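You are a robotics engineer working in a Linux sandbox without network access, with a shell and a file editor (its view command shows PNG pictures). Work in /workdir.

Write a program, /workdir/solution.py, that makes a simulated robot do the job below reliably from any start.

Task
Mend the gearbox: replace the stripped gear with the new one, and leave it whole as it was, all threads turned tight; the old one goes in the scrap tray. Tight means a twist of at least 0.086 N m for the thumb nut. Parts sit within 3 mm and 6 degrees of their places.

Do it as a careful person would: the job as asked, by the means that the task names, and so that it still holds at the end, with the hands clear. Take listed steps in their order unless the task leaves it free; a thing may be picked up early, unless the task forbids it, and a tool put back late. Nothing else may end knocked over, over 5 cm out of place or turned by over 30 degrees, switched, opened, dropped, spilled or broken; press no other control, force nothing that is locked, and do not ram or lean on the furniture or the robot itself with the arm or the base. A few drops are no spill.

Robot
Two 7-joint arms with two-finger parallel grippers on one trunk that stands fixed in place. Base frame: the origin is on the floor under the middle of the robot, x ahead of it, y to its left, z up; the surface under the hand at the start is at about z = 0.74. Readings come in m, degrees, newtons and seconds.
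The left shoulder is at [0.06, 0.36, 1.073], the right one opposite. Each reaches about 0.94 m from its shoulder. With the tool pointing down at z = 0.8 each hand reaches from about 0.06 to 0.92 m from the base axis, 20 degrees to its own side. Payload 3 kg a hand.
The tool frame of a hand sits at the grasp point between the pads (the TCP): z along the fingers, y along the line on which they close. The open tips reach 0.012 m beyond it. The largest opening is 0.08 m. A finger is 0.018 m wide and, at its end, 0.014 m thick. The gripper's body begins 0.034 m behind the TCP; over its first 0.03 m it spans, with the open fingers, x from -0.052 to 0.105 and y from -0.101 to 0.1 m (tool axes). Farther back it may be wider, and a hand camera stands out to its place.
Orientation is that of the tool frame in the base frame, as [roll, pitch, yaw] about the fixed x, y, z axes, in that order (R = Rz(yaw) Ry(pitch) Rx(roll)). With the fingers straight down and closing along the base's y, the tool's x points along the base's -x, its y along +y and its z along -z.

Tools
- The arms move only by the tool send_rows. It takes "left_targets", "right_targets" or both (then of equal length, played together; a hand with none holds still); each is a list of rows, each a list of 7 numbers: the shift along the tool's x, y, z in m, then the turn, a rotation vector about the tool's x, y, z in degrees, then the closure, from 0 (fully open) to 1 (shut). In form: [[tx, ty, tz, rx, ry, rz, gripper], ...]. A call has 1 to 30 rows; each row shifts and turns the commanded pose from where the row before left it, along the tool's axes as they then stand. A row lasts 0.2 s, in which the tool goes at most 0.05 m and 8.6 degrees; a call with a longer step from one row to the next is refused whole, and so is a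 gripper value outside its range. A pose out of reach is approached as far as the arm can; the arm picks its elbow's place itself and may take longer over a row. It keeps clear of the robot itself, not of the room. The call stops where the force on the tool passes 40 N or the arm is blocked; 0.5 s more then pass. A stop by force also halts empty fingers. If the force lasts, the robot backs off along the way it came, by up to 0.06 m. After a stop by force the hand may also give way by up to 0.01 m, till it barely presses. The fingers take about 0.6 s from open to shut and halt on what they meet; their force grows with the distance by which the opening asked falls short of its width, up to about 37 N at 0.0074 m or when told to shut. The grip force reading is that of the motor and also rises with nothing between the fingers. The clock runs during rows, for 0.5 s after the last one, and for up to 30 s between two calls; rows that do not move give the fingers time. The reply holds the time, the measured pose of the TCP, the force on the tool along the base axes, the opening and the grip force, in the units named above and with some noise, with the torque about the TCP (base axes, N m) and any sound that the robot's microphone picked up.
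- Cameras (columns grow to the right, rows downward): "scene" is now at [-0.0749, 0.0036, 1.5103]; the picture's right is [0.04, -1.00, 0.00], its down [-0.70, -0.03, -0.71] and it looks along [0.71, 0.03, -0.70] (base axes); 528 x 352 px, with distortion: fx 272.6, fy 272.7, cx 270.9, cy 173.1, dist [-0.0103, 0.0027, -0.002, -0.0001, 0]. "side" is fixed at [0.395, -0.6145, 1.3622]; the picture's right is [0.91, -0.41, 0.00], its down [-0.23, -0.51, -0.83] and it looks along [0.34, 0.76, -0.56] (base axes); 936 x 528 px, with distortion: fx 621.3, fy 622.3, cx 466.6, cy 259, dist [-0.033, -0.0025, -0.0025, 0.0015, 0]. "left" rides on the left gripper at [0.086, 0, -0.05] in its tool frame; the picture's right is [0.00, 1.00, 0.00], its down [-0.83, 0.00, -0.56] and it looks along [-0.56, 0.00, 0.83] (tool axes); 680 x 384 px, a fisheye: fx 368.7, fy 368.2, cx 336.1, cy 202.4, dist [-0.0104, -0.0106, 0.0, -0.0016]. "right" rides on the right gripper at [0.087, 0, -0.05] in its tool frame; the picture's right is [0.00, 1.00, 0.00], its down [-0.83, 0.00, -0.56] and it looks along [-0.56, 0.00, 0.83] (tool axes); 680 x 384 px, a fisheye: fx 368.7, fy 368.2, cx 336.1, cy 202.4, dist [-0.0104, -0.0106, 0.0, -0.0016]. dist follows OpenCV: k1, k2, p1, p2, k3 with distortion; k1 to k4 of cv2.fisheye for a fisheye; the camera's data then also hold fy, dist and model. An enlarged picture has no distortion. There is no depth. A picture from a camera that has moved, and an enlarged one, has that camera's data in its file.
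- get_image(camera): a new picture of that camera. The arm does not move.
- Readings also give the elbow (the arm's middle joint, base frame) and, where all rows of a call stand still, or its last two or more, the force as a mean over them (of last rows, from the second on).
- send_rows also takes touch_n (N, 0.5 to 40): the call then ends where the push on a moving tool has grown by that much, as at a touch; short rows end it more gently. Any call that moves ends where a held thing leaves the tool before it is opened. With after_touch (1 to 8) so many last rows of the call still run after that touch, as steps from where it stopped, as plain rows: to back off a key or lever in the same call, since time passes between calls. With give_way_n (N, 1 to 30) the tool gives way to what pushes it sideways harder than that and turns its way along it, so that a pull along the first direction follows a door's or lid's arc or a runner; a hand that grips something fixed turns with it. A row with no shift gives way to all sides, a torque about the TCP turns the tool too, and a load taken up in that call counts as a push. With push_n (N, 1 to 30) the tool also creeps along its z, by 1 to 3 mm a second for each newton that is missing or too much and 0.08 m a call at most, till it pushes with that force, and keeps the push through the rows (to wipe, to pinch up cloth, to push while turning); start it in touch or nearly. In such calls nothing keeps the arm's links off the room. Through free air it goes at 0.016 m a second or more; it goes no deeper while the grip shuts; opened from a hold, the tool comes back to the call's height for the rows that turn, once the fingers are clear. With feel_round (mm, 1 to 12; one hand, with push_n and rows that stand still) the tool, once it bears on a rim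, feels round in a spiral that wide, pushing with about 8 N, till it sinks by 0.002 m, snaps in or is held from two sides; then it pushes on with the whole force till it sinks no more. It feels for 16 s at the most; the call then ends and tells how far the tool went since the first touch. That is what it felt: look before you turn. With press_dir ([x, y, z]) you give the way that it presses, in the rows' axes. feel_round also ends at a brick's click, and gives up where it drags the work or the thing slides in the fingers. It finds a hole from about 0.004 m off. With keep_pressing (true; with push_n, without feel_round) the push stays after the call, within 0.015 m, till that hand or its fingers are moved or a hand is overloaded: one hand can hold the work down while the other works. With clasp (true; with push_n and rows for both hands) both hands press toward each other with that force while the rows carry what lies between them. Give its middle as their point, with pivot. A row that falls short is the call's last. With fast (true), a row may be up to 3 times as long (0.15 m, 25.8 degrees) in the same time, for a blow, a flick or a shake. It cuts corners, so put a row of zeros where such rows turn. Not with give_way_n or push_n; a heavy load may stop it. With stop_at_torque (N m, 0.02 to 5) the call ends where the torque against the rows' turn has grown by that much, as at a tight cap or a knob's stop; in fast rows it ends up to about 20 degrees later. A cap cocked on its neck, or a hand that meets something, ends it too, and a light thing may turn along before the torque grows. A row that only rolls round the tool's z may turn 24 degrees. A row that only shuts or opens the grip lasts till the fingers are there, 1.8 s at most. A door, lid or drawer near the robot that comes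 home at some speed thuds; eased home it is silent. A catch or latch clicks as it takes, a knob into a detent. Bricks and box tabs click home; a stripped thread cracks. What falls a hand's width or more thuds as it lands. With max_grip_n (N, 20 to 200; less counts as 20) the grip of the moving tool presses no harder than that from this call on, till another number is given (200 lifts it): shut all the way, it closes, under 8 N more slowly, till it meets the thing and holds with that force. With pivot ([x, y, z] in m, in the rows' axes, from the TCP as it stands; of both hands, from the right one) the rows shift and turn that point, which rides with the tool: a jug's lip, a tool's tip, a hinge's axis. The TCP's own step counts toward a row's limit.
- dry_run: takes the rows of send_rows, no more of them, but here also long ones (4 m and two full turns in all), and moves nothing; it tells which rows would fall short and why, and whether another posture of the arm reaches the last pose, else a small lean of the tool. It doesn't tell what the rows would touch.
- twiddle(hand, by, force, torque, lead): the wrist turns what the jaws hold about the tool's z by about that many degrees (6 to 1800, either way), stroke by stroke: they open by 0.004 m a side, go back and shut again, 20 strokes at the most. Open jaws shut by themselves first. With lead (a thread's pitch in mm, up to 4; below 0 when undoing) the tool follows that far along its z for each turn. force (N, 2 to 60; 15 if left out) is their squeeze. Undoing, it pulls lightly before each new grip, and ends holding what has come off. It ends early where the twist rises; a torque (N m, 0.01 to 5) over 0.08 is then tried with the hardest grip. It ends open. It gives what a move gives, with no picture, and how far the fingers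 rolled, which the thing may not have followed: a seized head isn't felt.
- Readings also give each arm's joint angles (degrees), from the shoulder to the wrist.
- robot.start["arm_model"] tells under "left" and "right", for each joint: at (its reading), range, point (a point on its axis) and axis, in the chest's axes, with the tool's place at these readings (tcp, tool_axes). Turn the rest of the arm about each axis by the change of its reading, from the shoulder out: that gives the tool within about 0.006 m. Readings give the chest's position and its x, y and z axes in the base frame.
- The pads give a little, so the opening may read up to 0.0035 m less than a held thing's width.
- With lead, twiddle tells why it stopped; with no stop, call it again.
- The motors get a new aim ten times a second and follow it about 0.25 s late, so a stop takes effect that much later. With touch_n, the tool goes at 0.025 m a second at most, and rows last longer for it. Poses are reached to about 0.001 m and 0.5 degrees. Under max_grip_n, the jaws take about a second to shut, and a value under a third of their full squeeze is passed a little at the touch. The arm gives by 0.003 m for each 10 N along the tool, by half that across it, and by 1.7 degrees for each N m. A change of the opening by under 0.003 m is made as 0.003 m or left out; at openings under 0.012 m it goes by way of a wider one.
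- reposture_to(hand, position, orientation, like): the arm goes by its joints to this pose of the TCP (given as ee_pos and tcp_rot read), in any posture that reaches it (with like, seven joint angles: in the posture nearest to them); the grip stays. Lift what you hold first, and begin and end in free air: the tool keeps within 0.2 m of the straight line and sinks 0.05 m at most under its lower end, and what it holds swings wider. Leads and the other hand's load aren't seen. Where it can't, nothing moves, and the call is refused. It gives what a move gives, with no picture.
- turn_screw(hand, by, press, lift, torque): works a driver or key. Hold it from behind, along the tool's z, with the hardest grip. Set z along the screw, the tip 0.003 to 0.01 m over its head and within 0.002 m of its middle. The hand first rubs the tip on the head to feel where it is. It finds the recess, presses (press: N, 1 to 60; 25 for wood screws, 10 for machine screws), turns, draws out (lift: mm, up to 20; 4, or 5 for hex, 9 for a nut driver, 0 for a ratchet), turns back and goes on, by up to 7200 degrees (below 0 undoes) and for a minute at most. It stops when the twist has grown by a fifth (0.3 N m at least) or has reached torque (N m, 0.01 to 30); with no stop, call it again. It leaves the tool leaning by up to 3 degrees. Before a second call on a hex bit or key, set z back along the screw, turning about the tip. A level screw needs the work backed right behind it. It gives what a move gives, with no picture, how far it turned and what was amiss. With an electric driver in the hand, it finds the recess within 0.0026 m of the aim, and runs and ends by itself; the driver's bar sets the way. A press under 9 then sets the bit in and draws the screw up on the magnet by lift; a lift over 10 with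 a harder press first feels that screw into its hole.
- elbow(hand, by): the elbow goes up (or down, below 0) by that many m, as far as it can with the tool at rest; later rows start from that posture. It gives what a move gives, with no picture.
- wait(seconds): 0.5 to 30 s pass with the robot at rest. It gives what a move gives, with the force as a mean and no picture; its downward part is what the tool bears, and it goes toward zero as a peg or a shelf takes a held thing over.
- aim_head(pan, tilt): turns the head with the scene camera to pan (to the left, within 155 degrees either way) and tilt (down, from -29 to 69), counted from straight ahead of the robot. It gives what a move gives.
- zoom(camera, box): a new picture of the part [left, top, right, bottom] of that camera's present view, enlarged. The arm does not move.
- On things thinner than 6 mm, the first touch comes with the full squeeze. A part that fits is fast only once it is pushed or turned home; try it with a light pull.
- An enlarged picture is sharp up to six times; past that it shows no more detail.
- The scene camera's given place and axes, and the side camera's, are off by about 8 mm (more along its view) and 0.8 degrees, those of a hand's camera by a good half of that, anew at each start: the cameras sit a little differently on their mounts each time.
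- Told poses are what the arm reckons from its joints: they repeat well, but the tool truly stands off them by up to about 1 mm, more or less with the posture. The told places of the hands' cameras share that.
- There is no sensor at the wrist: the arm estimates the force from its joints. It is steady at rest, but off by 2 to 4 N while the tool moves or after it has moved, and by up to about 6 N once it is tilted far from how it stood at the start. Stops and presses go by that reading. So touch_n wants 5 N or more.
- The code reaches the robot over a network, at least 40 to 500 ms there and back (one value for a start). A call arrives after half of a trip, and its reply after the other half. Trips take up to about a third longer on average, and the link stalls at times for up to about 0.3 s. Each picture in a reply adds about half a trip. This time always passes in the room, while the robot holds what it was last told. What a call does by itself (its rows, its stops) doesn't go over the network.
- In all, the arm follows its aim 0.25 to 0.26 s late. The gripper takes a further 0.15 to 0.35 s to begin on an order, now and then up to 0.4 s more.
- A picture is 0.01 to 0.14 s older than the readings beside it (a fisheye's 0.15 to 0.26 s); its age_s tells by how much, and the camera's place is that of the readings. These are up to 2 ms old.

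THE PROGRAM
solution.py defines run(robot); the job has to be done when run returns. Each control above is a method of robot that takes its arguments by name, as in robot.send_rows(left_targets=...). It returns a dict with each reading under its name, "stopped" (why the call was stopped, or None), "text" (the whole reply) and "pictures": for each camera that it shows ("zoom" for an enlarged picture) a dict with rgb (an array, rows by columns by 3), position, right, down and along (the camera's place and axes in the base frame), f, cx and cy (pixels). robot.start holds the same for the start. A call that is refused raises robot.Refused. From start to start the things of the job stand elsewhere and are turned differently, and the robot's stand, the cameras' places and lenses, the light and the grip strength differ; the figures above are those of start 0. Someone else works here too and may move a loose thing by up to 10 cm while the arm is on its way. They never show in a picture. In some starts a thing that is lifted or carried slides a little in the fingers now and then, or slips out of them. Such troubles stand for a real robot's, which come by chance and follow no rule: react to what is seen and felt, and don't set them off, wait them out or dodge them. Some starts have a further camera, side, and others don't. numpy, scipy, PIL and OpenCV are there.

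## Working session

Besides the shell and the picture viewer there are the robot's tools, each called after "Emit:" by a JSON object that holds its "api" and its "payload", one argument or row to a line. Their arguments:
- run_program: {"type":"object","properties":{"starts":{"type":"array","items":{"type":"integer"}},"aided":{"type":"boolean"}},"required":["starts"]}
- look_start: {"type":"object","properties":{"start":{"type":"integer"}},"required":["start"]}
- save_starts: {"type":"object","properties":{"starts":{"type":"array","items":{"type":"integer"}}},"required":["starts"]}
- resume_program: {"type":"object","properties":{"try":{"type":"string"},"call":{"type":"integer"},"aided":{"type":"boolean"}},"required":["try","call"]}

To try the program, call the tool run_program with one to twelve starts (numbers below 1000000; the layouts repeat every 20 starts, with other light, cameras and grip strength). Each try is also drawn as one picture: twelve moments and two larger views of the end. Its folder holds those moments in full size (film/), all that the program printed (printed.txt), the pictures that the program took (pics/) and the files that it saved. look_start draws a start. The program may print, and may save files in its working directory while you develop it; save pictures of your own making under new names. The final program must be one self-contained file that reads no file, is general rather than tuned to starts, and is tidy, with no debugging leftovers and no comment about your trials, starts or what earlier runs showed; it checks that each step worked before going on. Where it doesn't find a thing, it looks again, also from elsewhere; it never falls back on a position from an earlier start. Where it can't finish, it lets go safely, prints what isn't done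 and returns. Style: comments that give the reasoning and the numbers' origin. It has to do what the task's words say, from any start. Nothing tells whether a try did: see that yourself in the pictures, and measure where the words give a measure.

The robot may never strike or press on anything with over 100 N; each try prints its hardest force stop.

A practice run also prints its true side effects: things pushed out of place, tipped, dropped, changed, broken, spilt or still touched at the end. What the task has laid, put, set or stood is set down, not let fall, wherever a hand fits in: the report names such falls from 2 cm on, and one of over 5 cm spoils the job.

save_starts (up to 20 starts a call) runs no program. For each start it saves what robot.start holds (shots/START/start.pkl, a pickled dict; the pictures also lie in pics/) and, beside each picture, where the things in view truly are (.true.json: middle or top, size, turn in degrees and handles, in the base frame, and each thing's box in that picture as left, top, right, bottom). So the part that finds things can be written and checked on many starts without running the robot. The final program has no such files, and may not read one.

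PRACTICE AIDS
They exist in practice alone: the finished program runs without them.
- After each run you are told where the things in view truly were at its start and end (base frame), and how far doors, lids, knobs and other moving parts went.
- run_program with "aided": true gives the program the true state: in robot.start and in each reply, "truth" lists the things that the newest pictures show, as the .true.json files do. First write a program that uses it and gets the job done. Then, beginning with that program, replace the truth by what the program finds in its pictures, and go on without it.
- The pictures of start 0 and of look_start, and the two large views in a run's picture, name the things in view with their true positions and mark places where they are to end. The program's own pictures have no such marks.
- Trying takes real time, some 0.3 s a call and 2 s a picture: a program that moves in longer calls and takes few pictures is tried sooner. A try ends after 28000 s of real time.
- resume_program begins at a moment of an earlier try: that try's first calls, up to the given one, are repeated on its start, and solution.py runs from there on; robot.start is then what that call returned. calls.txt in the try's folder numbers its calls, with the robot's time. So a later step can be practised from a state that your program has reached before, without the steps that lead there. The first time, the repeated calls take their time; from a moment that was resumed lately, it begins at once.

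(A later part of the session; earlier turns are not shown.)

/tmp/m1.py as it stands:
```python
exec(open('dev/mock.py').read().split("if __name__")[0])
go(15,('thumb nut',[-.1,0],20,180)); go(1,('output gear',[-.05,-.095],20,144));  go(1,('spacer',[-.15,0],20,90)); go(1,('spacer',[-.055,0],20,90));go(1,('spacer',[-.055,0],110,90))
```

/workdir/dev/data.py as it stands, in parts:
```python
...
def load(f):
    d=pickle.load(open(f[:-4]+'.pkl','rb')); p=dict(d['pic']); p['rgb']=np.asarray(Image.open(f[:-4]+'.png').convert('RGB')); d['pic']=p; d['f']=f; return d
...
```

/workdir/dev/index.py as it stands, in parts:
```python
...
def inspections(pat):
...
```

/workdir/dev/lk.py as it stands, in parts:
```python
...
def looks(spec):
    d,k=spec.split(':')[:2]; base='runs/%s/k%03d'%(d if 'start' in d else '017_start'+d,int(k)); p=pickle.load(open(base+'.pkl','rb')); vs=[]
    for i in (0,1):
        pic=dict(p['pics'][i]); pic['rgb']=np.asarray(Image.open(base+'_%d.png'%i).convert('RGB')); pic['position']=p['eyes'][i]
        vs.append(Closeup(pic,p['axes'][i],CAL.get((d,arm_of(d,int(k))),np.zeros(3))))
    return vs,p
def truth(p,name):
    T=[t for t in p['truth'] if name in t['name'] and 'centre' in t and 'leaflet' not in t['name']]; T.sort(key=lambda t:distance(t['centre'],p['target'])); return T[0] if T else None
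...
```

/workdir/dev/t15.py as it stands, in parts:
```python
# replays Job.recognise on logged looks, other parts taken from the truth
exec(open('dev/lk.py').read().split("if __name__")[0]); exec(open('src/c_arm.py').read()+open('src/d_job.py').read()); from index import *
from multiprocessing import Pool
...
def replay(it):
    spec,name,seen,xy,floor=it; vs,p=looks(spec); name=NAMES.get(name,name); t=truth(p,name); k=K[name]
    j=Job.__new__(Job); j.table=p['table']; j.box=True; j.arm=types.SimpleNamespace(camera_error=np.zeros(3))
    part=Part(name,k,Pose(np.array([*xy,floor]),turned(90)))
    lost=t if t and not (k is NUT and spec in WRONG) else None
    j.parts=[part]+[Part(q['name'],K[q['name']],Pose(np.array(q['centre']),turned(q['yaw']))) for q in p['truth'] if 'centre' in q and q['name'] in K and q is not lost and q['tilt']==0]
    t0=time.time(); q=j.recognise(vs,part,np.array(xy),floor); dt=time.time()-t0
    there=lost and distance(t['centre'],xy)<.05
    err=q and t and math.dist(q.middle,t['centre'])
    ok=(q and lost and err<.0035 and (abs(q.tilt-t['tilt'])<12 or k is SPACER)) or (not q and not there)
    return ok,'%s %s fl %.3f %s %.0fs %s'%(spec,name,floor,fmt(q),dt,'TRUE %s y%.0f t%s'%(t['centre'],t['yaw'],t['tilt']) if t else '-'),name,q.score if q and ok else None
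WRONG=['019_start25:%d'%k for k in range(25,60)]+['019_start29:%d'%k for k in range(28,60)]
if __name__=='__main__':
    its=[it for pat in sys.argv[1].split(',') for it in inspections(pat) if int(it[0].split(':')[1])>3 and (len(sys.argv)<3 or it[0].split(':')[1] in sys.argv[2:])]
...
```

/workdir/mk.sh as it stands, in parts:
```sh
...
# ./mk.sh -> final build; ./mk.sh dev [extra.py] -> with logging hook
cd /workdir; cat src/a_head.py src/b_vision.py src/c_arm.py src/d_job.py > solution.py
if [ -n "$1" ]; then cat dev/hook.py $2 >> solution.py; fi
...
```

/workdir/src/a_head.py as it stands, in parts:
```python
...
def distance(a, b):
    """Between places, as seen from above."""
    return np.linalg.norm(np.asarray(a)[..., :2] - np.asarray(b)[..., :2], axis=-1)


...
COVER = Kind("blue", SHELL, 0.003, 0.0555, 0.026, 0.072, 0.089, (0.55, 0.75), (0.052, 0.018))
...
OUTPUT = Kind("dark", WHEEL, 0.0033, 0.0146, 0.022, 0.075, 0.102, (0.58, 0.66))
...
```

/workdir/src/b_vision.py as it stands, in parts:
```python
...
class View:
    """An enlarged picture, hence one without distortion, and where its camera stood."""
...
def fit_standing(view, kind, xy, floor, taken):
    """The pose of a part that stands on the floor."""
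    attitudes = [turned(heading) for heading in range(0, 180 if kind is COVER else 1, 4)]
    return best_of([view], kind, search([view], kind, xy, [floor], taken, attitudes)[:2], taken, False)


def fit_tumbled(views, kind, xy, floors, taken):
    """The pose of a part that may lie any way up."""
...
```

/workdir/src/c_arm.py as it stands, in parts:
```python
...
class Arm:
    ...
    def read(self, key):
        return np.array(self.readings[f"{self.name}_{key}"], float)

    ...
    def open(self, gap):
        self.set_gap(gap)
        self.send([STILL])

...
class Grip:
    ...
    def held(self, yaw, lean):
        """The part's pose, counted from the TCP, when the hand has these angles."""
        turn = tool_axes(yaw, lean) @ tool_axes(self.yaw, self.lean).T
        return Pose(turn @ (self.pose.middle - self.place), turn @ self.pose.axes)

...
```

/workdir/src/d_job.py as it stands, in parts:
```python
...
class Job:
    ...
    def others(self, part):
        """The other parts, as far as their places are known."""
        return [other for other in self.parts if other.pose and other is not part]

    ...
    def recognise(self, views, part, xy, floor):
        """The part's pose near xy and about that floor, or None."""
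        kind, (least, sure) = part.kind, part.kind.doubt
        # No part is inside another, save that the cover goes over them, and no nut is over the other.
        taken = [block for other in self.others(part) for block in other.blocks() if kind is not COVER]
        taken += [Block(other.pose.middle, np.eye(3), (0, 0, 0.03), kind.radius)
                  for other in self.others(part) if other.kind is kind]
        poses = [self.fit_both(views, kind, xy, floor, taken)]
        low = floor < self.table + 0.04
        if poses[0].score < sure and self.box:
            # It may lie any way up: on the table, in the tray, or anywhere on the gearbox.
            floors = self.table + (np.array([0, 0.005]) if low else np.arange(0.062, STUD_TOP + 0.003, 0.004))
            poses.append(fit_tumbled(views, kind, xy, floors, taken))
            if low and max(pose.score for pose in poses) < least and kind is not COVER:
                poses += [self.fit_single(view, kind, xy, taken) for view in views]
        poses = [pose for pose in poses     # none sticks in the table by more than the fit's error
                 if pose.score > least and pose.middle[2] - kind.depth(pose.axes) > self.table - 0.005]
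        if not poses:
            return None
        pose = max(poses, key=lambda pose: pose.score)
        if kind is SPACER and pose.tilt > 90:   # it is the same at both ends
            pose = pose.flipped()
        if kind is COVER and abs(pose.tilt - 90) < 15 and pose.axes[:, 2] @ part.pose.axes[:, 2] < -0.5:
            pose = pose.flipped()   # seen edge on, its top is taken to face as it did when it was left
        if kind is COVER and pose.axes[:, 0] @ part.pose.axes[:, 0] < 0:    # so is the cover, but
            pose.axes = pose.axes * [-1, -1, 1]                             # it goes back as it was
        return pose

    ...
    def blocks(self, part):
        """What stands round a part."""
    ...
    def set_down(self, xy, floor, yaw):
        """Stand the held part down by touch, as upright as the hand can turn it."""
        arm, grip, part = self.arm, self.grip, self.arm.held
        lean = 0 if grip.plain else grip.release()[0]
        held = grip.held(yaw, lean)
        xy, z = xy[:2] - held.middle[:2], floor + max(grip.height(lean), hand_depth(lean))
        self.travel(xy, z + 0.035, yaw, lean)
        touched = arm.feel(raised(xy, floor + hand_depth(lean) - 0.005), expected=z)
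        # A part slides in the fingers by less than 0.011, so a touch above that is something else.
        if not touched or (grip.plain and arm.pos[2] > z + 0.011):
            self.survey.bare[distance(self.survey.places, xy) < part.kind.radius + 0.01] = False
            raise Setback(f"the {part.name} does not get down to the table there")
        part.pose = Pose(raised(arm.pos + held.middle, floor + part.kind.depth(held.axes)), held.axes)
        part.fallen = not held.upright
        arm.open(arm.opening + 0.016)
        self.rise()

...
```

```bash
cd /workdir && cat dev/vis.py | cut -c1-200; cat > dev/t21.py <<'EOF'
# close-ups under changed exposure: t21.py runs level cast noise blur [every]
exec(open('dev/t15.py').read().split("if __name__")[0])
LEVEL,CAST,NOISE,BLUR=map(float,sys.argv[2:6]); _C=Closeup
def Closeup(pic,ax,err):
    rgb=pic['rgb'].astype(np.float32); grey=View(pic,0).grey
    if LEVEL:
        if BLUR: rgb=cv2.GaussianBlur(rgb,(0,0),BLUR)
        g=LEVEL*np.array([1,CAST**-.4,1/CAST])/grey; g/=max(1,1/CAST)
        pic=dict(pic); pic['rgb']=np.clip(rgb*g+np.random.default_rng(0).normal(0,NOISE,rgb.shape),0,255).astype(np.uint8)
    return _C(pic,ax,err)
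def flat(it):
    spec,name=it[:2]; d,k=spec.split(':'); p=pickle.load(open('runs/%s/k%03d.pkl'%(d,int(k)),'rb')); t=truth(p,NAMES.get(name,name))
    return it[2] and t and t['tilt']==0 and distance(t['centre'],it[3])<.03
if __name__=='__main__':
    its=[it for pat in sys.argv[1].split(',') for it in inspections(pat) if int(it[0].split(':')[1])>3 and flat(it)][::int(sys.argv[6])]
    sc={}
    with Pool(2) as P:
        for ok,txt,name,s in P.imap(replay,its):
            if not ok: print('BAD',txt.replace('[','').replace(']','').replace(',',''),flush=True)
            if s: sc.setdefault(name,[]).append(s)
    print(sys.argv[2:6],len(its),{n[:6]:(len(v),np.percentile(v,[0,10,50]).round(2).tolist()) for n,v in sc.items()})
EOF
export OMP_NUM_THREADS=1; time (python dev/t21.py '026_start*,027_start*' 0 1 0 0 3; python dev/t21.py '026_start*,027_start*' 245 1.1 2 0 3)
```

```text
import sys,time,dataclasses; sys.path.insert(0,'dev')
from data import *
exec(open('src/a_head.py').read()+open('src/b_vision.py').read())
K={'thumb nut':NUT,'gearbox cover':COVER,'brass spacer':SPACER,'output gear':OUTPUT,'stripped gear':OLD,'new gear':NEW}
def tilt(p): return math.degrees(math.acos(np.clip(p.axes[2,2],-1,1)))
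def fmt(p): return p and p.middle is not None and '%s h%.0f t%.0f s%.2f w%.0f'%((p.middle*1000).round().astype(int).tolist(),p.heading,tilt(p),p.score,p.weight)
def draw(v,k,p,size=440,label=''):
    im=(255*(v.rgb/255)**0.7).astype(np.uint8)
    if p is None or p.middle is None: im=cv2.resize(im,(size,size)); cv2.putText(im,label+' none',(3,14),0,.5,(0,255,255)); return im
    e=part_edges(k,(v.eye-p.middle)@p.axes); c=v.project(p.middle); h=int(v.focal*(k.radius+0.016)/np.linalg.norm(v.eye-p.middle))
    s=size/(2*h); M=np.float32([[s,0,size/2-s*c[0]],[0,s,size/2-s*c[1]]]); im=cv2.warpAffine(im,M,(size,size))
    for i in range(len(e[0])):
        a=v.agreement(v.sharp,(e[0][i:i+1],e[1][i:i+1]),p.axes,p.middle[None])[0]
        q=M@[*v.project(p.middle+p.axes@e[0][i]),1]; cv2.circle(im,(int(q[0]),int(q[1])),1+(size>350),(0,255,0) if a>.5 else (255,255,0) if a>.1 else (255,0,255),-1)
    cv2.putText(im,'%s %.2f t%d h%d'%(label,p.score,tilt(p),p.heading),(3,14),0,.5,(0,255,255)); return im
def sheet(out,cols=4):
    out=out+[out[0]*0]*(-len(out)%cols); Image.fromarray(np.vstack([np.hstack(out[i:i+cols]) for i in range(0,len(out),cols)])).save('m.png')Traceback (most recent call last):
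  File "/workdir/dev/t21.py", line 2, in <module>
    exec(open('dev/t15.py').read().split("if __name__")[0])
    ~~~~^^^^^^^^^^^^^^^^^^^^^^^^^^^^^^^^^^^^^^^^^^^^^^^^^^^
  File "<string>", line 2
    exec(open('dev/lk.py').read().split("
                                        ^
SyntaxError: unterminated string literal (detected at line 2)
Traceback (most recent call last):
  File "/workdir/dev/t21.py", line 2, in <module>
    exec(open('dev/t15.py').read().split("if __name__")[0])
    ~~~~^^^^^^^^^^^^^^^^^^^^^^^^^^^^^^^^^^^^^^^^^^^^^^^^^^^
  File "<string>", line 2
    exec(open('dev/lk.py').read().split("
                                        ^
SyntaxError: unterminated string literal (detected at line 2)

real	0m0.093s
user	0m0.064s
sys	0m0.023s
```

```bash
cd /workdir && sed -i "s/^exec(open('dev\/t15.py').read().split(\"if __name__\")\[0\])/exec(open('dev\/t15.py').read().split(\"\\\\nif __name__\")[0])/" dev/t21.py && export OMP_NUM_THREADS=1; time (python dev/t21.py '026_start*,027_start*' 0 1 0 0 3; python dev/t21.py '026_start*,027_start*' 245 1.1 2 0 3)
```

```text
BAD 026_start81:51 brass spacer fl 0.740 540 -88 755 h-182 t63 s0.68 w0 1s TRUE 0.538 -0.087 0.745 y-153 t0
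['0', '1', '0', '0'] 160 {'new ge': (21, [0.71, 0.71, 0.73]), 'thumb ': (45, [0.79, 0.88, 0.91]), 'brass ': (27, [0.85, 0.87, 0.94]), 'stripp': (26, [0.64, 0.66, 0.69]), 'gearbo': (21, [0.77, 0.8, 0.89]), 'output': (19, [0.67, 0.69, 0.77])}multiprocessing.pool.RemoteTraceback: 
"""
Traceback (most recent call last):
  File "<string>", line 11, in replay
  File "<string>", line 443, in recognise
  File "<string>", line 425, in fit_single
  File "<string>", line 355, in slab
  File "<string>", line 352, in on_box
AttributeError: 'bool' object has no attribute 'middle'
"""

The above exception was the direct cause of the following exception:

Traceback (most recent call last):
  File "/workdir/dev/t21.py", line 18, in <module>
    for ok,txt,name,s in P.imap(replay,its):
                         ~~~~~~^^^^^^^^^^^^
AttributeError: 'bool' object has no attribute 'middle'

real	1m17.115s
user	2m7.380s
sys	0m3.477s
```

```bash
cd /workdir && sed -i "s/j.box=True;/j.box=Pose(np.array([9.,9,.85]));/" dev/t15.py && export OMP_NUM_THREADS=1; time (python dev/t21.py '026_start*,027_start*' 245 1.1 2 0 3;  python dev/t21.py '026_start*,027_start*' 105 1.3 3 1.0 3)
```

```text
['245', '1.1', '2', '0'] 160 {'new ge': (21, [0.59, 0.61, 0.66]), 'thumb ': (45, [0.79, 0.87, 0.9]), 'brass ': (28, [0.85, 0.88, 0.93]), 'stripp': (26, [0.66, 0.67, 0.7]), 'gearbo': (21, [0.78, 0.8, 0.83]), 'output': (19, [0.67, 0.67, 0.77])}
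BAD 026_start81:51 brass spacer fl 0.740 540 -88 755 h-181 t63 s0.65 w0 1s TRUE 0.538 -0.087 0.745 y-153 t0
['105', '1.3', '3', '1.0'] 160 {'new ge': (21, [0.65, 0.65, 0.67]), 'thumb ': (45, [0.71, 0.82, 0.86]), 'brass ': (27, [0.77, 0.8, 0.89]), 'stripp': (26, [0.59, 0.61, 0.62]), 'gearbo': (21, [0.74, 0.75, 0.79]), 'output': (19, [0.59, 0.62, 0.74])}
real	4m17.188s
user	7m53.424s
sys	0m4.548s
```

```bash
cd /workdir && python - <<'EOF'
exec(open('dev/t15.py').read().split("\nif __name__")[0])
for k in (29,33,52,48):
    vs,p=looks('027_start85:%d'%k); t=truth(p,'output gear'); xy=p['target'][:2]
    print(k,xy.round(3),[fmt(fit_standing(v,OUTPUT,xy,.74,[])) for v in vs],'| both',fmt(fit_tumbled(vs,OUTPUT,xy,[.74,.745],[])),'| single',[fmt(fit_tumbled([v],OUTPUT,xy,[.74],[])) for v in vs])
print([ (q['name'],q['centre'],q['yaw']) for q in p['truth'] if 'cover' in q['name']])
EOF
grep -n "cover" runs/027_start85/log.txt | grep -v "^.*#" | cut -c1-170; grep -n "slip output" -B6 -A3 runs/027_start85/log.txt | cut -c1-150
```

```text
29 [ 0.441 -0.083] ['[451, -38, 748] h0 t0 s0.81 w91', '[452, -39, 748] h0 t0 s0.72 w83'] | both [452, -39, 748] h-0 t3 s0.75 w84 | single ['[451, -38, 748] h-0 t4 s0.81 w91', '[449, -42, 755] h60 t2 s0.72 w84']
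33 [ 0.447 -0.035] ['[451, -36, 748] h0 t0 s0.73 w84', '[451, -36, 748] h0 t0 s0.82 w101'] | both [451, -36, 748] h0 t1 s0.78 w93 | single ['[449, -38, 755] h0 t2 s0.73 w85', '[452, -36, 748] h-0 t3 s0.82 w102']
52 [ 0.448 -0.035] ['[451, -37, 748] h0 t0 s0.82 w101', '[451, -36, 748] h0 t0 s0.82 w101'] | both [451, -36, 749] h0 t2 s0.82 w101 | single ['[449, -35, 755] h-60 t3 s0.82 w103', '[452, -39, 755] h-241 t4 s0.82 w102']
48 [ 0.437 -0.096] ['[452, -47, 748] h0 t0 s0.28 w-3', '[456, -85, 748] h0 t0 s0.22 w-16'] | both [444, -75, 758] h-42 t116 s0.41 w15 | single ['[453, -43, 759] h-239 t3 s0.77 w91', '[447, -75, 752] h-22 t123 s0.48 w24']
[('gearbox cover', [0.396, -0.101, 0.757], -140.0)]
32:FELT cover 0.2
97:STEP take_off cover t 234.9 call 80
104:SEEN cover left at [592.  53.] 0.812 [591.6, 53.4, 829.2] h-90 t0 s0.83 cpu 1.4 TRUE [0.592, 0.054, 0.829] y-90 tilt 0
111:STRESS slip cover out d 0.039
113:EVENT setback in take_off the cover has slipped out of the fingers
116:STEP take_off cover t 264.1 call 95
129:SEEN cover left at [445. -11.] 0.739 [445.4, -9.6, 761.3] h-251 t180 s0.86 cpu 1.4 TRUE [0.446, -0.009, 0.763] y-71 tilt 174
130:SEEN cover left at [434. -64.] 0.74 [445.4, -9.6, 761.3] h-251 t180 s0.86 cpu 3.3 TRUE [0.446, -0.009, 0.763] y-71 tilt 174
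131:GRIP cover yaw -71 lean -28 at [445. -10. 770.] play 0.024 slant 0 release 62 room 11.7 cpu 0.3
143:STEP take_off cover t 305.1 call 115
156:SEEN cover left at [477. -37.] 0.738 [476.1, -37.4, 755.5] h-142 t180 s0.87 cpu 1.3 TRUE [0.477, -0.036, 0.757] y-142 tilt 180
157:SEEN cover left at [413. -86.] 0.74 [476.1, -37.4, 755.5] h-142 t180 s0.87 cpu 2.9 TRUE [0.477, -0.036, 0.757] y-142 tilt 180
158:GRIP cover yaw 38 lean -28 at [476. -37. 764.] play 0.024 slant 0 release 62 room 11.7 cpu 0.3
171:STEP take_off cover t 352.7 call 136
178:SEEN cover left at [414. -86.] 0.74 [412.7, -88.0, 800.7] h38 t90 s0.90 cpu 1.9 TRUE [0.413, -0.087, 0.802] y38 tilt 90
179:GRIP cover yaw -142 lean -28 at [420. -82. 849.] play 0.024 slant 0 release 62 room 11.7 cpu 0.3
353-  #276 send l 14  t 617.1 [0.4985, 0.224, 0.9097] [-179.9, 0.2, 102.9] F [2.5, -0.6, -0.4] op 0.0361 J [38, 1, -21, 145, 1, 34, -60]  
354-  #277 send l 25 {'touch_n': 12} t 622.7 [0.499, 0.2247, 0.8122] [-179.9, 0.1, 102.7] F [1.8, 0.0, -0.4] op 0.0361 J [37, 17, -17, 144, 15, 20, -7
355-  #278 send l 13 {'touch_n': 6} t 625.9 [0.4984, 0.2243, 0.7623] [-179.9, 0.1, 102.7] F [0.3, -0.8, -1.1] op 0.0361 J [32, 25, -11, 142, 21, 14, -
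356-  #279 send l 1 {'max_grip_n': 30} t 627.7 [0.4983, 0.2243, 0.7621] [-179.9, 0.1, 102.6] F [0.3, -0.7, -1.1] op 0.0154 J [32, 25, -11, 142, 21, 14
357-  #280 send l 3 {'touch_n': 15} t 628.9 [0.4986, 0.2246, 0.7675] [-179.9, 0.1, 102.6] F [0.2, 0.2, -1.9] op 0.0154 J [32, 24, -12, 142, 20, 14, -7
358-  #281 send l 6  t 630.7 [0.4983, 0.2246, 0.9098] [-179.8, 0.1, 102.7] F [0.0, -1.0, -2.1] op 0.0154 J [39, 1, -21, 145, 1, 34, -61]  
359:STRESS slip output gear in d 0.000
360-  #282 send l 17  t 634.7 [0.5913, 0.0322, 0.876] [-180.0, -0.2, 89.7] F [0.8, -0.3, -0.2] op 0.0 J [44, 28, -13, 111, 9, 42, -64]  
361-EVENT setback in put_on the output gear has slipped out of the fingers
362-  #284 send l 1  t 638.2 [0.5913, 0.0322, 0.8761] [-180.0, -0.2, 89.7] F [0.8, -0.3, -0.2] op 0.008 J [44, 28, -13, 111, 9, 42, -64]  
```

```bash
cd /workdir && python - <<'EOF'
def sub(path, a, b):
    s=open(path).read(); assert s.count(a)==1,(path,a,s.count(a)); open(path,'w').write(s.replace(a,b))
D='src/d_job.py'
sub(D,'''        # No part is inside another, save that the cover goes over them, and no nut is over the other.
        taken = [block for other in self.others(part) for block in other.blocks() if kind is not COVER]
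''','''        # No part is inside another, save in the hollow cover, and no nut is over the other.
        taken = [block for other in self.others(part) for block in other.blocks()
                 if kind is not COVER and (other is not self.cover or other.on_axis)]
''')
sub(D,'''        part.fallen = not held.upright
''','''        part.fallen = not (held.upright and grip.pose.upright)
''')
EOF
./mk.sh dev && python dev/smoke.py | tail -2 && python /tmp/m1.py 2>&1 | grep -a -o "calls.*\|mended\|Stop.*\|Error.*"; for s in 90 91 94 96; do grep -n "did not get" -B8 runs/027_start$s/log.txt | grep -v LOOK | cut -c1-175 | sed 's/\[-\?1[78][0-9.]*, [-0-9.]*, [-0-9.]*\]//; s/J \[.*\]//' | head -10; echo; done
```

```text
The gearbox is mended.
415 log lines
mended
calls 348
mended
calls 315
mended
calls 300
mended
calls 315
mended
calls 315
580-SEEN output gear left at [634.  74.] 0.74 [636.9, 15.4, 748.5] h-179 t174 s0.70 cpu 18.3 TRUE [0.637, 0.016, 0.748] y-160 tilt 180
581-GRIP output gear yaw -151 lean 30 at [634.  14. 756.] play 0.021 slant 1 release 35 room -0.8 cpu 5.3
582-  #450 send l 8  t 1006.1 [0.6129, 0.0021, 0.9105]  F [-0.2, -0.4, -1.0] op 0.0633   
583-  #451 send l 28 {'touch_n': 12} t 1012.3 [0.6127, 0.0013, 0.7992]  F [-0.9, 0.4, -0.5] op 0.0633   
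584-  #452 send l 13 {'touch_n': 6} t 1015.5 [0.6318, 0.012, 0.7608]  F [-1.8, -0.6, 0.1] op 0.0631  STOP stopped in row 
585-  #453 send l 2 {'touch_n': 6} t 1016.5 [0.6319, 0.0117, 0.7608]  F [-1.8, -1.6, 0.4] op 0.0631  STOP stopped in row
586-  #454 send l 1  t 1017.3 [0.6319, 0.0117, 0.7608]  F [-1.8, -1.8, 0.5] op 0.0631   
587-  #455 send l 2  t 1018.4 [0.6126, 0.0012, 0.7988]  F [-2.7, -1.7, -1.3] op 0.0633   
588:EVENT setback in put_on the fingers did not get the output gear free
--

403-SEEN spacer left at [542. 176.] 0.74 [542.9, 175.9, 745.2] h0 t0 s0.96 cpu 0.7 TRUE [0.543, 0.177, 0.745] y-92 tilt 0
404-GRIP spacer yaw -81 lean 0 at [543. 176. 754.] play 0.021 slant 0 release 0 room 18.8 cpu 0.0
405-  #313 send l 18  t 689.4 [0.5427, 0.1752, 0.9102]  F [-4.5, -0.8, 1.5] op 0.0335   
406-  #314 send l 27 {'touch_n': 12} t 695.5 [0.5433, 0.1753, 0.804]  F [-2.6, -1.0, 1.8] op 0.0335   
407-  #315 send l 13 {'touch_n': 6} t 698.7 [0.5429, 0.1756, 0.7542]  F [-4.1, -0.1, 2.0] op 0.0335   
408-  #316 send l 1 {'max_grip_n': 30} t 700.0 [0.5429, 0.1756, 0.7542]  F [-4.0, -0.1, 2.1] op 0.0   
409-  #317 send l 1  t 701.2 [0.5429, 0.1756, 0.7542]  F [-4.0, 0.0, 2.1] op 0.0338   
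410-  #318 send l 2  t 702.2 [0.5429, 0.1756, 0.8047]  F [-1.1, -0.1, -1.2] op 0.0338   
411:EVENT setback in put_on the fingers did not get the spacer free

585-SEEN thumb nut left at [404. 103.] 0.741 [402.6, 100.0, 746.8] h0 t0 s0.91 cpu 0.9 TRUE [0.403, 0.101, 0.746] y99 tilt 0
586-GRIP thumb nut yaw -97 lean 0 at [403. 100. 755.] play 0.021 slant 0 release 0 room 45.7 cpu 0.0
587-  #459 send l 18  t 1091.6 [0.4032, 0.1008, 0.9106]  F [2.1, 0.8, 1.8] op 0.04   
588-  #460 send l 27 {'touch_n': 12} t 1097.6 [0.4027, 0.1005, 0.8051]  F [2.8, 2.5, 1.6] op 0.04   
589-  #461 send l 13 {'touch_n': 6} t 1100.8 [0.4031, 0.1007, 0.7552]  F [2.0, 2.9, 2.4] op 0.04   
590-  #462 send l 1 {'max_grip_n': 30} t 1102.7 [0.403, 0.1008, 0.7552]  F [1.9, 3.1, 2.4] op 0.0   
591-  #463 send l 1  t 1103.9 [0.403, 0.1008, 0.7552]  F [2.0, 3.0, 2.5] op 0.04   
592-  #464 send l 2  t 1104.9 [0.4028, 0.1009, 0.8055]  F [3.3, 0.5, 0.6] op 0.04   
593:EVENT setback in put_on the fingers did not get the thumb nut free

227-SEEN output gear left at [420. -78.] 0.741 [419.1, -77.5, 749.8] h0 t0 s0.68 cpu 0.9 TRUE [0.42, -0.076, 0.748] y-90 tilt 0
228-GRIP output gear yaw -111 lean 0 at [419. -77. 763.] play 0.021 slant 0 release 0 room 26.0 cpu 0.0
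229-  #184 send l 10  t 478.2 [0.419, -0.078, 0.9116]  F [0.3, -0.5, 1.3] op 0.0357   
230-  #185 send l 25 {'touch_n': 12} t 484.1 [0.419, -0.0777, 0.8134]  F [0.3, 0.1, 1.0] op 0.0357   
231-  #186 send l 13 {'touch_n': 6} t 487.5 [0.4189, -0.0778, 0.7636]  F [-1.2, -1.2, 0.3] op 0.0357   
232-  #187 send l 1 {'max_grip_n': 30} t 489.5 [0.4189, -0.0777, 0.7637]  F [-1.3, -1.5, 0.3] op 0.0   
233-  #188 send l 1  t 491.0 [0.4189, -0.0777, 0.7637]  F [-1.2, -1.3, 0.3] op 0.0361   
234-  #189 send l 2  t 492.2 [0.4188, -0.0771, 0.8122]  F [0.7, -0.9, -0.4] op 0.0361   
235:EVENT setback in put_on the fingers did not get the output gear free
```

Emit:
{"api": "run_program", "payload": {
  "starts": [1049,1091,1050,1089,1018,1000,1039,1094,1065,1017,1035,1082],
  "aided": true
}}

```text
start 1049: the program ran to its end; ended at 893 s after 303 calls; force stops 0; side effects: none; picture: runs/033_start1049/film.png
truly, at the start (base frame, m): new gear middle [0.587, 0.106, 0.754], turned 62.0 degrees; gearbox cover middle [0.742, 0.104, 0.829], turned -90.0 degrees; thumb nut middle [0.742, 0.157, 0.852], turned -90.0 degrees; thumb nut middle [0.742, 0.051, 0.852], turned -90.0 degrees; scrap tray top [0.688, -0.076, 0.744], turned 99.0 degrees; scrap tray middle [0.688, -0.076, 0.751], turned -81.0 degrees; inner ring middle [0.73, -0.206, 0.753], turned -90.0 degrees; rear rim half middle [0.73, -0.299, 0.773], turned -90.0 degrees; crawler tyre middle [0.86, -0.251, 0.76], turned -90.0 degrees; spot lamp middle [0.642, 0.59, 0.765], turned -90.0 degrees
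truly, at the end (base frame, m): new gear middle [0.742, 0.113, 0.819], turned 58.0 degrees; gearbox cover middle [0.742, 0.103, 0.829], turned -90.0 degrees; thumb nut middle [0.742, 0.157, 0.852], turned -38.0 degrees; thumb nut middle [0.742, 0.051, 0.852], turned -41.0 degrees; stripped gear middle [0.686, -0.078, 0.758], turned -90.0 degrees; scrap tray top [0.688, -0.076, 0.744], turned 99.0 degrees
The gearbox is mended.

start 1091: the program ran to its end; ended at 884 s after 303 calls; force stops 0; side effects: none; picture: runs/033_start1091/film.png
truly, at the start (base frame, m): new gear middle [0.67, -0.038, 0.754], turned -20.0 degrees; gearbox cover middle [0.692, 0.104, 0.829], turned -90.0 degrees; thumb nut middle [0.692, 0.157, 0.852], turned -90.0 degrees; thumb nut middle [0.692, 0.051, 0.852], turned -90.0 degrees; scrap tray top [0.653, 0.292, 0.744], turned -46.0 degrees; inner ring middle [0.68, -0.206, 0.753], turned -90.0 degrees; rear rim half middle [0.68, -0.299, 0.773], turned -90.0 degrees; scrap tray middle [0.653, 0.292, 0.751], turned 134.0 degrees; crawler tyre middle [0.81, -0.251, 0.76], turned -90.0 degrees; spot lamp middle [0.592, 0.59, 0.765], turned -90.0 degrees
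truly, at the end (base frame, m): new gear middle [0.692, 0.113, 0.819], turned -32.0 degrees; gearbox cover middle [0.692, 0.103, 0.829], turned -90.0 degrees; thumb nut middle [0.692, 0.157, 0.852], turned -38.0 degrees; thumb nut middle [0.692, 0.051, 0.852], turned -35.0 degrees; stripped gear middle [0.653, 0.29, 0.758], turned -90.0 degrees; scrap tray top [0.653, 0.292, 0.744], turned -46.0 degrees; spot lamp middle [0.592, 0.64, 0.765], turned -90.0 degrees; spot lamp middle [0.592, 0.69, 0.765], turned -90.0 degrees; spot lamp middle [0.592, 0.59, 0.765], turned -90.0 degrees
The gearbox is mended.

start 1050: the program ran to its end; ended at 837 s after 328 calls; force stops 0; side effects: none; picture: runs/033_start1050/film.png
truly, at the start (base frame, m): new gear middle [0.49, 0.147, 0.754], turned -74.0 degrees; gearbox cover middle [0.692, 0.054, 0.829], turned -90.0 degrees; thumb nut middle [0.692, 0.107, 0.852], turned -90.0 degrees; thumb nut middle [0.692, 0.001, 0.852], turned -90.0 degrees; scrap tray top [0.581, -0.057, 0.744], turned 114.0 degrees; scrap tray middle [0.581, -0.057, 0.751], turned -66.0 degrees; inner ring middle [0.68, -0.256, 0.753], turned -90.0 degrees; spot lamp middle [0.592, 0.54, 0.765], turned -90.0 degrees; rear rim half middle [0.68, -0.349, 0.773], turned -90.0 degrees; model jerry can middle [0.659, 0.544, 0.772], turned -90.0 degrees; spot lamp middle [0.592, 0.59, 0.765], turned -90.0 degrees
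truly, at the end (base frame, m): new gear middle [0.692, 0.063, 0.819], turned -78.0 degrees; gearbox cover middle [0.693, 0.054, 0.829], turned -90.0 degrees; thumb nut middle [0.692, 0.107, 0.852], turned -35.0 degrees; thumb nut middle [0.692, 0.001, 0.852], turned -42.0 degrees; stripped gear middle [0.58, -0.059, 0.758], turned -90.0 degrees; scrap tray top [0.581, -0.057, 0.744], turned 114.0 degrees; spot lamp middle [0.592, 0.64, 0.765], turned -90.0 degrees; spot lamp middle [0.592, 0.59, 0.765], turned -90.0 degrees; spot lamp middle [0.592, 0.54, 0.765], turned -90.0 degrees
Setback: the cover has slipped out of the fingers.
The gearbox is mended.

start 1089: the program ran to its end; ended at 893 s after 328 calls; force stops 0; side effects: none; picture: runs/033_start1089/film.png
truly, at the start (base frame, m): new gear middle [0.587, 0.106, 0.754], turned 62.0 degrees; gearbox cover middle [0.742, 0.104, 0.829], turned -90.0 degrees; thumb nut middle [0.742, 0.157, 0.852], turned -90.0 degrees; thumb nut middle [0.742, 0.051, 0.852], turned -90.0 degrees; scrap tray top [0.688, -0.076, 0.744], turned 99.0 degrees; inner ring middle [0.73, -0.206, 0.753], turned -90.0 degrees; rear rim half middle [0.73, -0.299, 0.773], turned -90.0 degrees; scrap tray middle [0.688, -0.076, 0.751], turned -81.0 degrees; crawler tyre middle [0.86, -0.251, 0.76], turned -90.0 degrees; front rim half middle [0.86, -0.391, 0.75], turned -90.0 degrees; spot lamp middle [0.642, 0.59, 0.765], turned -90.0 degrees
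truly, at the end (base frame, m): new gear middle [0.742, 0.113, 0.819], turned 37.0 degrees; gearbox cover middle [0.741, 0.103, 0.829], turned -90.0 degrees; thumb nut middle [0.742, 0.157, 0.852], turned -46.0 degrees; thumb nut middle [0.742, 0.051, 0.852], turned -32.0 degrees; stripped gear middle [0.687, -0.077, 0.758], turned -90.0 degrees; scrap tray top [0.688, -0.076, 0.744], turned 99.0 degrees
Setback: the spacer has slipped out of the fingers.
The gearbox is mended.

start 1018: the program ran to its end; ended at 909 s after 317 calls; force stops 0; side effects: none; picture: runs/033_start1018/film.png
truly, at the start (base frame, m): new gear middle [0.702, 0.193, 0.754], turned 137.0 degrees; gearbox cover middle [0.742, 0.004, 0.829], turned -90.0 degrees; thumb nut middle [0.742, 0.057, 0.852], turned -90.0 degrees; thumb nut middle [0.742, -0.049, 0.852], turned -90.0 degrees; scrap tray top [0.629, -0.136, 0.744], turned 96.0 degrees; spot lamp middle [0.642, 0.49, 0.765], turned -90.0 degrees; scrap tray middle [0.629, -0.136, 0.751], turned -84.0 degrees; model jerry can middle [0.709, 0.494, 0.772], turned -90.0 degrees; spot lamp middle [0.642, 0.54, 0.765], turned -90.0 degrees; inner ring middle [0.73, -0.306, 0.753], turned -90.0 degrees
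truly, at the end (base frame, m): new gear middle [0.742, 0.013, 0.819], turned 122.0 degrees; gearbox cover middle [0.743, 0.004, 0.829], turned -90.0 degrees; thumb nut middle [0.742, 0.057, 0.852], turned -36.0 degrees; thumb nut middle [0.742, -0.049, 0.852], turned 3.0 degrees; stripped gear middle [0.63, -0.138, 0.758], turned -90.0 degrees; scrap tray top [0.629, -0.136, 0.744], turned 96.0 degrees
The gearbox is mended.

start 1000: the program ran to its end; ended at 1007 s after 359 calls; force stops 0; side effects: none; picture: runs/033_start1000/film.png
truly, at the start (base frame, m): new gear middle [0.648, 0.153, 0.754], turned 41.0 degrees; gearbox cover middle [0.692, 0.004, 0.829], turned -90.0 degrees; thumb nut middle [0.692, 0.057, 0.852], turned -90.0 degrees; thumb nut middle [0.692, -0.049, 0.852], turned -90.0 degrees; scrap tray top [0.644, -0.179, 0.744], turned 100.0 degrees; scrap tray middle [0.644, -0.179, 0.751], turned -80.0 degrees; inner ring middle [0.68, -0.306, 0.753], turned -90.0 degrees; rear rim half middle [0.68, -0.399, 0.773], turned -90.0 degrees; crawler tyre middle [0.81, -0.351, 0.76], turned -90.0 degrees; spot lamp middle [0.592, 0.49, 0.765], turned -90.0 degrees; model jerry can middle [0.659, 0.494, 0.772], turned -90.0 degrees
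truly, at the end (base frame, m): new gear middle [0.692, 0.013, 0.819], turned 55.0 degrees; gearbox cover middle [0.692, 0.004, 0.829], turned -91.0 degrees; thumb nut middle [0.692, 0.057, 0.852], turned -38.0 degrees; thumb nut middle [0.692, -0.049, 0.852], turned -28.0 degrees; stripped gear middle [0.643, -0.179, 0.758], turned -90.0 degrees; scrap tray top [0.644, -0.179, 0.744], turned 100.0 degrees; spot lamp middle [0.592, 0.59, 0.765], turned -90.0 degrees; spot lamp middle [0.592, 0.54, 0.765], turned -90.0 degrees
Setback: the new gear has slipped out of the fingers.
The gearbox is mended.

start 1039: the program ran to its end; ended at 1015 s after 400 calls; force stops 0; side effects: none; picture: runs/033_start1039/film.png
truly, at the start (base frame, m): new gear middle [0.555, 0.288, 0.754], turned -160.0 degrees; gearbox cover middle [0.592, 0.054, 0.829], turned -90.0 degrees; thumb nut middle [0.592, 0.107, 0.852], turned -90.0 degrees; thumb nut middle [0.592, 0.001, 0.852], turned -90.0 degrees; scrap tray top [0.64, -0.127, 0.744], turned -33.0 degrees; inner ring middle [0.58, -0.256, 0.753], turned -90.0 degrees; crawler tyre middle [0.71, -0.301, 0.76], turned -90.0 degrees; scrap tray middle [0.64, -0.127, 0.751], turned 147.0 degrees; rear rim half middle [0.58, -0.349, 0.773], turned -90.0 degrees; model jerry can middle [0.559, 0.544, 0.772], turned -90.0 degrees; front rim half middle [0.71, -0.441, 0.75], turned -90.0 degrees
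truly, at the end (base frame, m): new gear middle [0.592, 0.063, 0.819], turned 178.0 degrees; gearbox cover middle [0.593, 0.054, 0.829], turned -90.0 degrees; thumb nut middle [0.592, 0.107, 0.852], turned -41.0 degrees; thumb nut middle [0.592, 0.001, 0.852], turned -30.0 degrees; stripped gear middle [0.641, -0.13, 0.758], turned -90.0 degrees; scrap tray top [0.64, -0.127, 0.744], turned -33.0 degrees; spot lamp middle [0.492, 0.64, 0.765], turned -90.0 degrees; spot lamp middle [0.492, 0.59, 0.765], turned -90.0 degrees; spot lamp middle [0.492, 0.54, 0.765], turned -90.0 degrees; model jerry can middle [0.559, 0.68, 0.772], turned -90.0 degrees; model jerry can middle [0.559, 0.612, 0.772], turned -90.0 degrees; model jerry can middle [0.559, 0.544, 0.772], turned -90.0 degrees
Setback: the spacer does not get down to the table there.
Setback: the spacer does not get down to the table there.
Setback: the spacer does not get down to the table there.
Setback: the cover has slipped out of the fingers.
The gearbox is mended.

start 1094: the program ran to its end; ended at 939 s after 375 calls; force stops 2, the hardest at 40 N; side effects: none; picture: runs/033_start1094/film.png
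truly, at the start (base frame, m): new gear middle [0.515, 0.241, 0.754], turned 101.0 degrees; gearbox cover middle [0.592, 0.054, 0.829], turned -90.0 degrees; thumb nut middle [0.592, 0.107, 0.852], turned -90.0 degrees; thumb nut middle [0.592, 0.001, 0.852], turned -90.0 degrees; scrap tray top [0.571, -0.108, 0.744], turned -132.0 degrees; scrap tray middle [0.571, -0.108, 0.751], turned 48.0 degrees; inner ring middle [0.58, -0.256, 0.753], turned -90.0 degrees; rear rim half middle [0.58, -0.349, 0.773], turned -90.0 degrees; crawler tyre middle [0.71, -0.301, 0.76], turned -90.0 degrees; model jerry can middle [0.559, 0.544, 0.772], turned -90.0 degrees; gearbox leaflet middle [0.849, 0.137, 0.873], turned -71.0 degrees; spot lamp middle [0.492, 0.54, 0.765], turned -90.0 degrees; cooler lid middle [0.637, 0.565, 0.755], turned -90.0 degrees; model fire extinguisher middle [0.719, 0.575, 0.772], turned -90.0 degrees
truly, at the end (base frame, m): new gear middle [0.592, 0.063, 0.819], turned 87.0 degrees; gearbox cover middle [0.592, 0.055, 0.829], turned -89.0 degrees; thumb nut middle [0.592, 0.107, 0.852], turned -119.0 degrees; thumb nut middle [0.592, 0.001, 0.852], turned -46.0 degrees; stripped gear middle [0.572, -0.11, 0.758], turned -90.0 degrees; scrap tray top [0.571, -0.108, 0.744], turned -132.0 degrees; spot lamp middle [0.492, 0.64, 0.765], turned -90.0 degrees; spot lamp middle [0.492, 0.59, 0.765], turned -90.0 degrees; spot lamp middle [0.492, 0.54, 0.765], turned -90.0 degrees; model jerry can middle [0.559, 0.68, 0.772], turned -90.0 degrees; model jerry can middle [0.559, 0.612, 0.772], turned -90.0 degrees; model jerry can middle [0.559, 0.544, 0.772], turned -90.0 degrees
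Setback: the thumb nut has slipped out of the fingers.
Setback: the output gear has slipped out of the fingers.
Setback: the fingers did not get the thumb nut free.
The gearbox is mended.

start 1065: the program ran to its end; ended at 826 s after 325 calls; force stops 0; side effects: none; picture: runs/033_start1065/film.png
truly, at the start (base frame, m): new gear middle [0.666, 0.059, 0.754], turned 112.0 degrees; gearbox cover middle [0.592, 0.054, 0.829], turned -90.0 degrees; thumb nut middle [0.592, 0.107, 0.852], turned -90.0 degrees; thumb nut middle [0.592, 0.001, 0.852], turned -90.0 degrees; scrap tray top [0.621, -0.103, 0.744], turned 19.0 degrees; inner ring middle [0.58, -0.256, 0.753], turned -90.0 degrees; scrap tray middle [0.621, -0.103, 0.751], turned -161.0 degrees; crawler tyre middle [0.71, -0.301, 0.76], turned -90.0 degrees; rear rim half middle [0.58, -0.349, 0.773], turned -90.0 degrees; gearbox leaflet middle [0.821, 0.142, 0.873], turned -93.0 degrees; front rim half middle [0.71, -0.441, 0.75], turned -90.0 degrees; model jerry can middle [0.559, 0.544, 0.772], turned -90.0 degrees; spot lamp middle [0.492, 0.54, 0.765], turned -90.0 degrees
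truly, at the end (base frame, m): new gear middle [0.592, 0.063, 0.819], turned 3.0 degrees; gearbox cover middle [0.591, 0.053, 0.829], turned -90.0 degrees; thumb nut middle [0.592, 0.107, 0.852], turned -26.0 degrees; thumb nut middle [0.592, 0.001, 0.852], turned 106.0 degrees; stripped gear middle [0.62, -0.105, 0.758], turned -90.0 degrees; scrap tray top [0.621, -0.103, 0.744], turned 19.0 degrees; spot lamp middle [0.492, 0.64, 0.765], turned -90.0 degrees; spot lamp middle [0.492, 0.59, 0.765], turned -90.0 degrees; spot lamp middle [0.492, 0.54, 0.765], turned -90.0 degrees; model jerry can middle [0.559, 0.68, 0.772], turned -90.0 degrees; model jerry can middle [0.559, 0.612, 0.772], turned -90.0 degrees; model jerry can middle [0.559, 0.544, 0.772], turned -90.0 degrees
The gearbox is mended.

start 1017: the program ran to its end; ended at 947 s after 387 calls; force stops 0; side effects: none; picture: runs/033_start1017/film.png
truly, at the start (base frame, m): new gear middle [0.64, 0.202, 0.754], turned -25.0 degrees; gearbox cover middle [0.642, 0.054, 0.829], turned -90.0 degrees; thumb nut middle [0.642, 0.107, 0.852], turned -90.0 degrees; thumb nut middle [0.642, 0.001, 0.852], turned -90.0 degrees; scrap tray top [0.681, -0.15, 0.744], turned 78.0 degrees; inner ring middle [0.63, -0.256, 0.753], turned -90.0 degrees; rear rim half middle [0.63, -0.349, 0.773], turned -90.0 degrees; crawler tyre middle [0.76, -0.301, 0.76], turned -90.0 degrees; scrap tray middle [0.681, -0.15, 0.751], turned -102.0 degrees; model jerry can middle [0.609, 0.544, 0.772], turned -90.0 degrees; spot lamp middle [0.542, 0.54, 0.765], turned -90.0 degrees; front rim half middle [0.76, -0.441, 0.75], turned -90.0 degrees; cooler lid middle [0.687, 0.565, 0.755],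 turned -90.0 degrees; gearbox leaflet middle [0.938, 0.132, 0.873], turned -88.0 degrees; spot lamp middle [0.542, 0.59, 0.765], turned -90.0 degrees
truly, at the end (base frame, m): new gear middle [0.642, 0.063, 0.819], turned -44.0 degrees; gearbox cover middle [0.642, 0.054, 0.829], turned -90.0 degrees; thumb nut middle [0.642, 0.107, 0.852], turned -114.0 degrees; thumb nut middle [0.642, 0.001, 0.852], turned -24.0 degrees; stripped gear middle [0.679, -0.148, 0.758], turned -90.0 degrees; scrap tray top [0.681, -0.15, 0.744], turned 78.0 degrees; spot lamp middle [0.542, 0.64, 0.765], turned -90.0 degrees; spot lamp middle [0.542, 0.59, 0.765], turned -90.0 degrees; spot lamp middle [0.542, 0.54, 0.765], turned -90.0 degrees; model jerry can middle [0.609, 0.68, 0.772], turned -90.0 degrees; model jerry can middle [0.609, 0.612, 0.772], turned -90.0 degrees
Setback: the fingers did not get the cover free.
Setback: the cover has slipped out of the fingers.
Setback: the thumb nut has slipped out of the fingers.
The gearbox is mended.

start 1035: the program ran to its end; ended at 898 s after 314 calls; force stops 0; side effects: none; picture: runs/033_start1035/film.png
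truly, at the start (base frame, m): new gear middle [0.609, 0.263, 0.754], turned 108.0 degrees; gearbox cover middle [0.642, 0.054, 0.829], turned -90.0 degrees; thumb nut middle [0.642, 0.107, 0.852], turned -90.0 degrees; thumb nut middle [0.642, 0.001, 0.852], turned -90.0 degrees; scrap tray top [0.671, -0.135, 0.744], turned 106.0 degrees; inner ring middle [0.63, -0.256, 0.753], turned -90.0 degrees; scrap tray middle [0.671, -0.135, 0.751], turned -74.0 degrees; rear rim half middle [0.63, -0.349, 0.773], turned -90.0 degrees; model jerry can middle [0.609, 0.544, 0.772], turned -90.0 degrees; crawler tyre middle [0.76, -0.301, 0.76], turned -90.0 degrees; spot lamp middle [0.542, 0.54, 0.765], turned -90.0 degrees
truly, at the end (base frame, m): new gear middle [0.642, 0.063, 0.819], turned 90.0 degrees; gearbox cover middle [0.642, 0.053, 0.829], turned -90.0 degrees; thumb nut middle [0.642, 0.107, 0.852], turned -36.0 degrees; thumb nut middle [0.642, 0.001, 0.852], turned -34.0 degrees; stripped gear middle [0.671, -0.134, 0.758], turned -90.0 degrees; scrap tray top [0.671, -0.135, 0.744], turned 106.0 degrees; spot lamp middle [0.542, 0.64, 0.765], turned -90.0 degrees; spot lamp middle [0.542, 0.59, 0.765], turned -90.0 degrees; spot lamp middle [0.542, 0.54, 0.765], turned -90.0 degrees; model jerry can middle [0.609, 0.68, 0.772], turned -90.0 degrees; model jerry can middle [0.609, 0.612, 0.772], turned -90.0 degrees; model jerry can middle [0.609, 0.544, 0.772], turned -90.0 degrees
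Setback: the thumb nut has slipped out of the fingers.
The gearbox is mended.

start 1082: the program ran to its end; ended at 874 s after 328 calls; force stops 0; side effects: none; picture: runs/033_start1082/film.png
truly, at the start (base frame, m): new gear middle [0.628, 0.126, 0.754], turned 131.0 degrees; gearbox cover middle [0.592, -0.046, 0.829], turned -90.0 degrees; thumb nut middle [0.592, 0.007, 0.852], turned -90.0 degrees; thumb nut middle [0.592, -0.099, 0.852], turned -90.0 degrees; scrap tray top [0.598, -0.222, 0.744], turned 74.0 degrees; inner ring middle [0.58, -0.356, 0.753], turned -90.0 degrees; crawler tyre middle [0.71, -0.401, 0.76], turned -90.0 degrees; rear rim half middle [0.58, -0.449, 0.773], turned -90.0 degrees; scrap tray middle [0.598, -0.222, 0.751], turned -106.0 degrees; front rim half middle [0.71, -0.541, 0.75], turned -90.0 degrees; model jerry can middle [0.559, 0.444, 0.772], turned -90.0 degrees
truly, at the end (base frame, m): new gear middle [0.592, -0.037, 0.819], turned 121.0 degrees; gearbox cover middle [0.592, -0.046, 0.829], turned -90.0 degrees; thumb nut middle [0.592, 0.007, 0.852], turned 14.0 degrees; thumb nut middle [0.592, -0.099, 0.852], turned -5.0 degrees; stripped gear middle [0.597, -0.221, 0.758], turned -90.0 degrees; scrap tray top [0.598, -0.222, 0.744], turned 74.0 degrees; spot lamp middle [0.492, 0.54, 0.765], turned -90.0 degrees; spot lamp middle [0.492, 0.49, 0.765], turned -90.0 degrees; model jerry can middle [0.559, 0.58, 0.772], turned -90.0 degrees; spot lamp middle [0.492, 0.44, 0.765], turned -90.0 degrees; model jerry can middle [0.559, 0.512, 0.772], turned -90.0 degrees
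Setback: the fingers did not get the thumb nut free.
The gearbox is mended.
```

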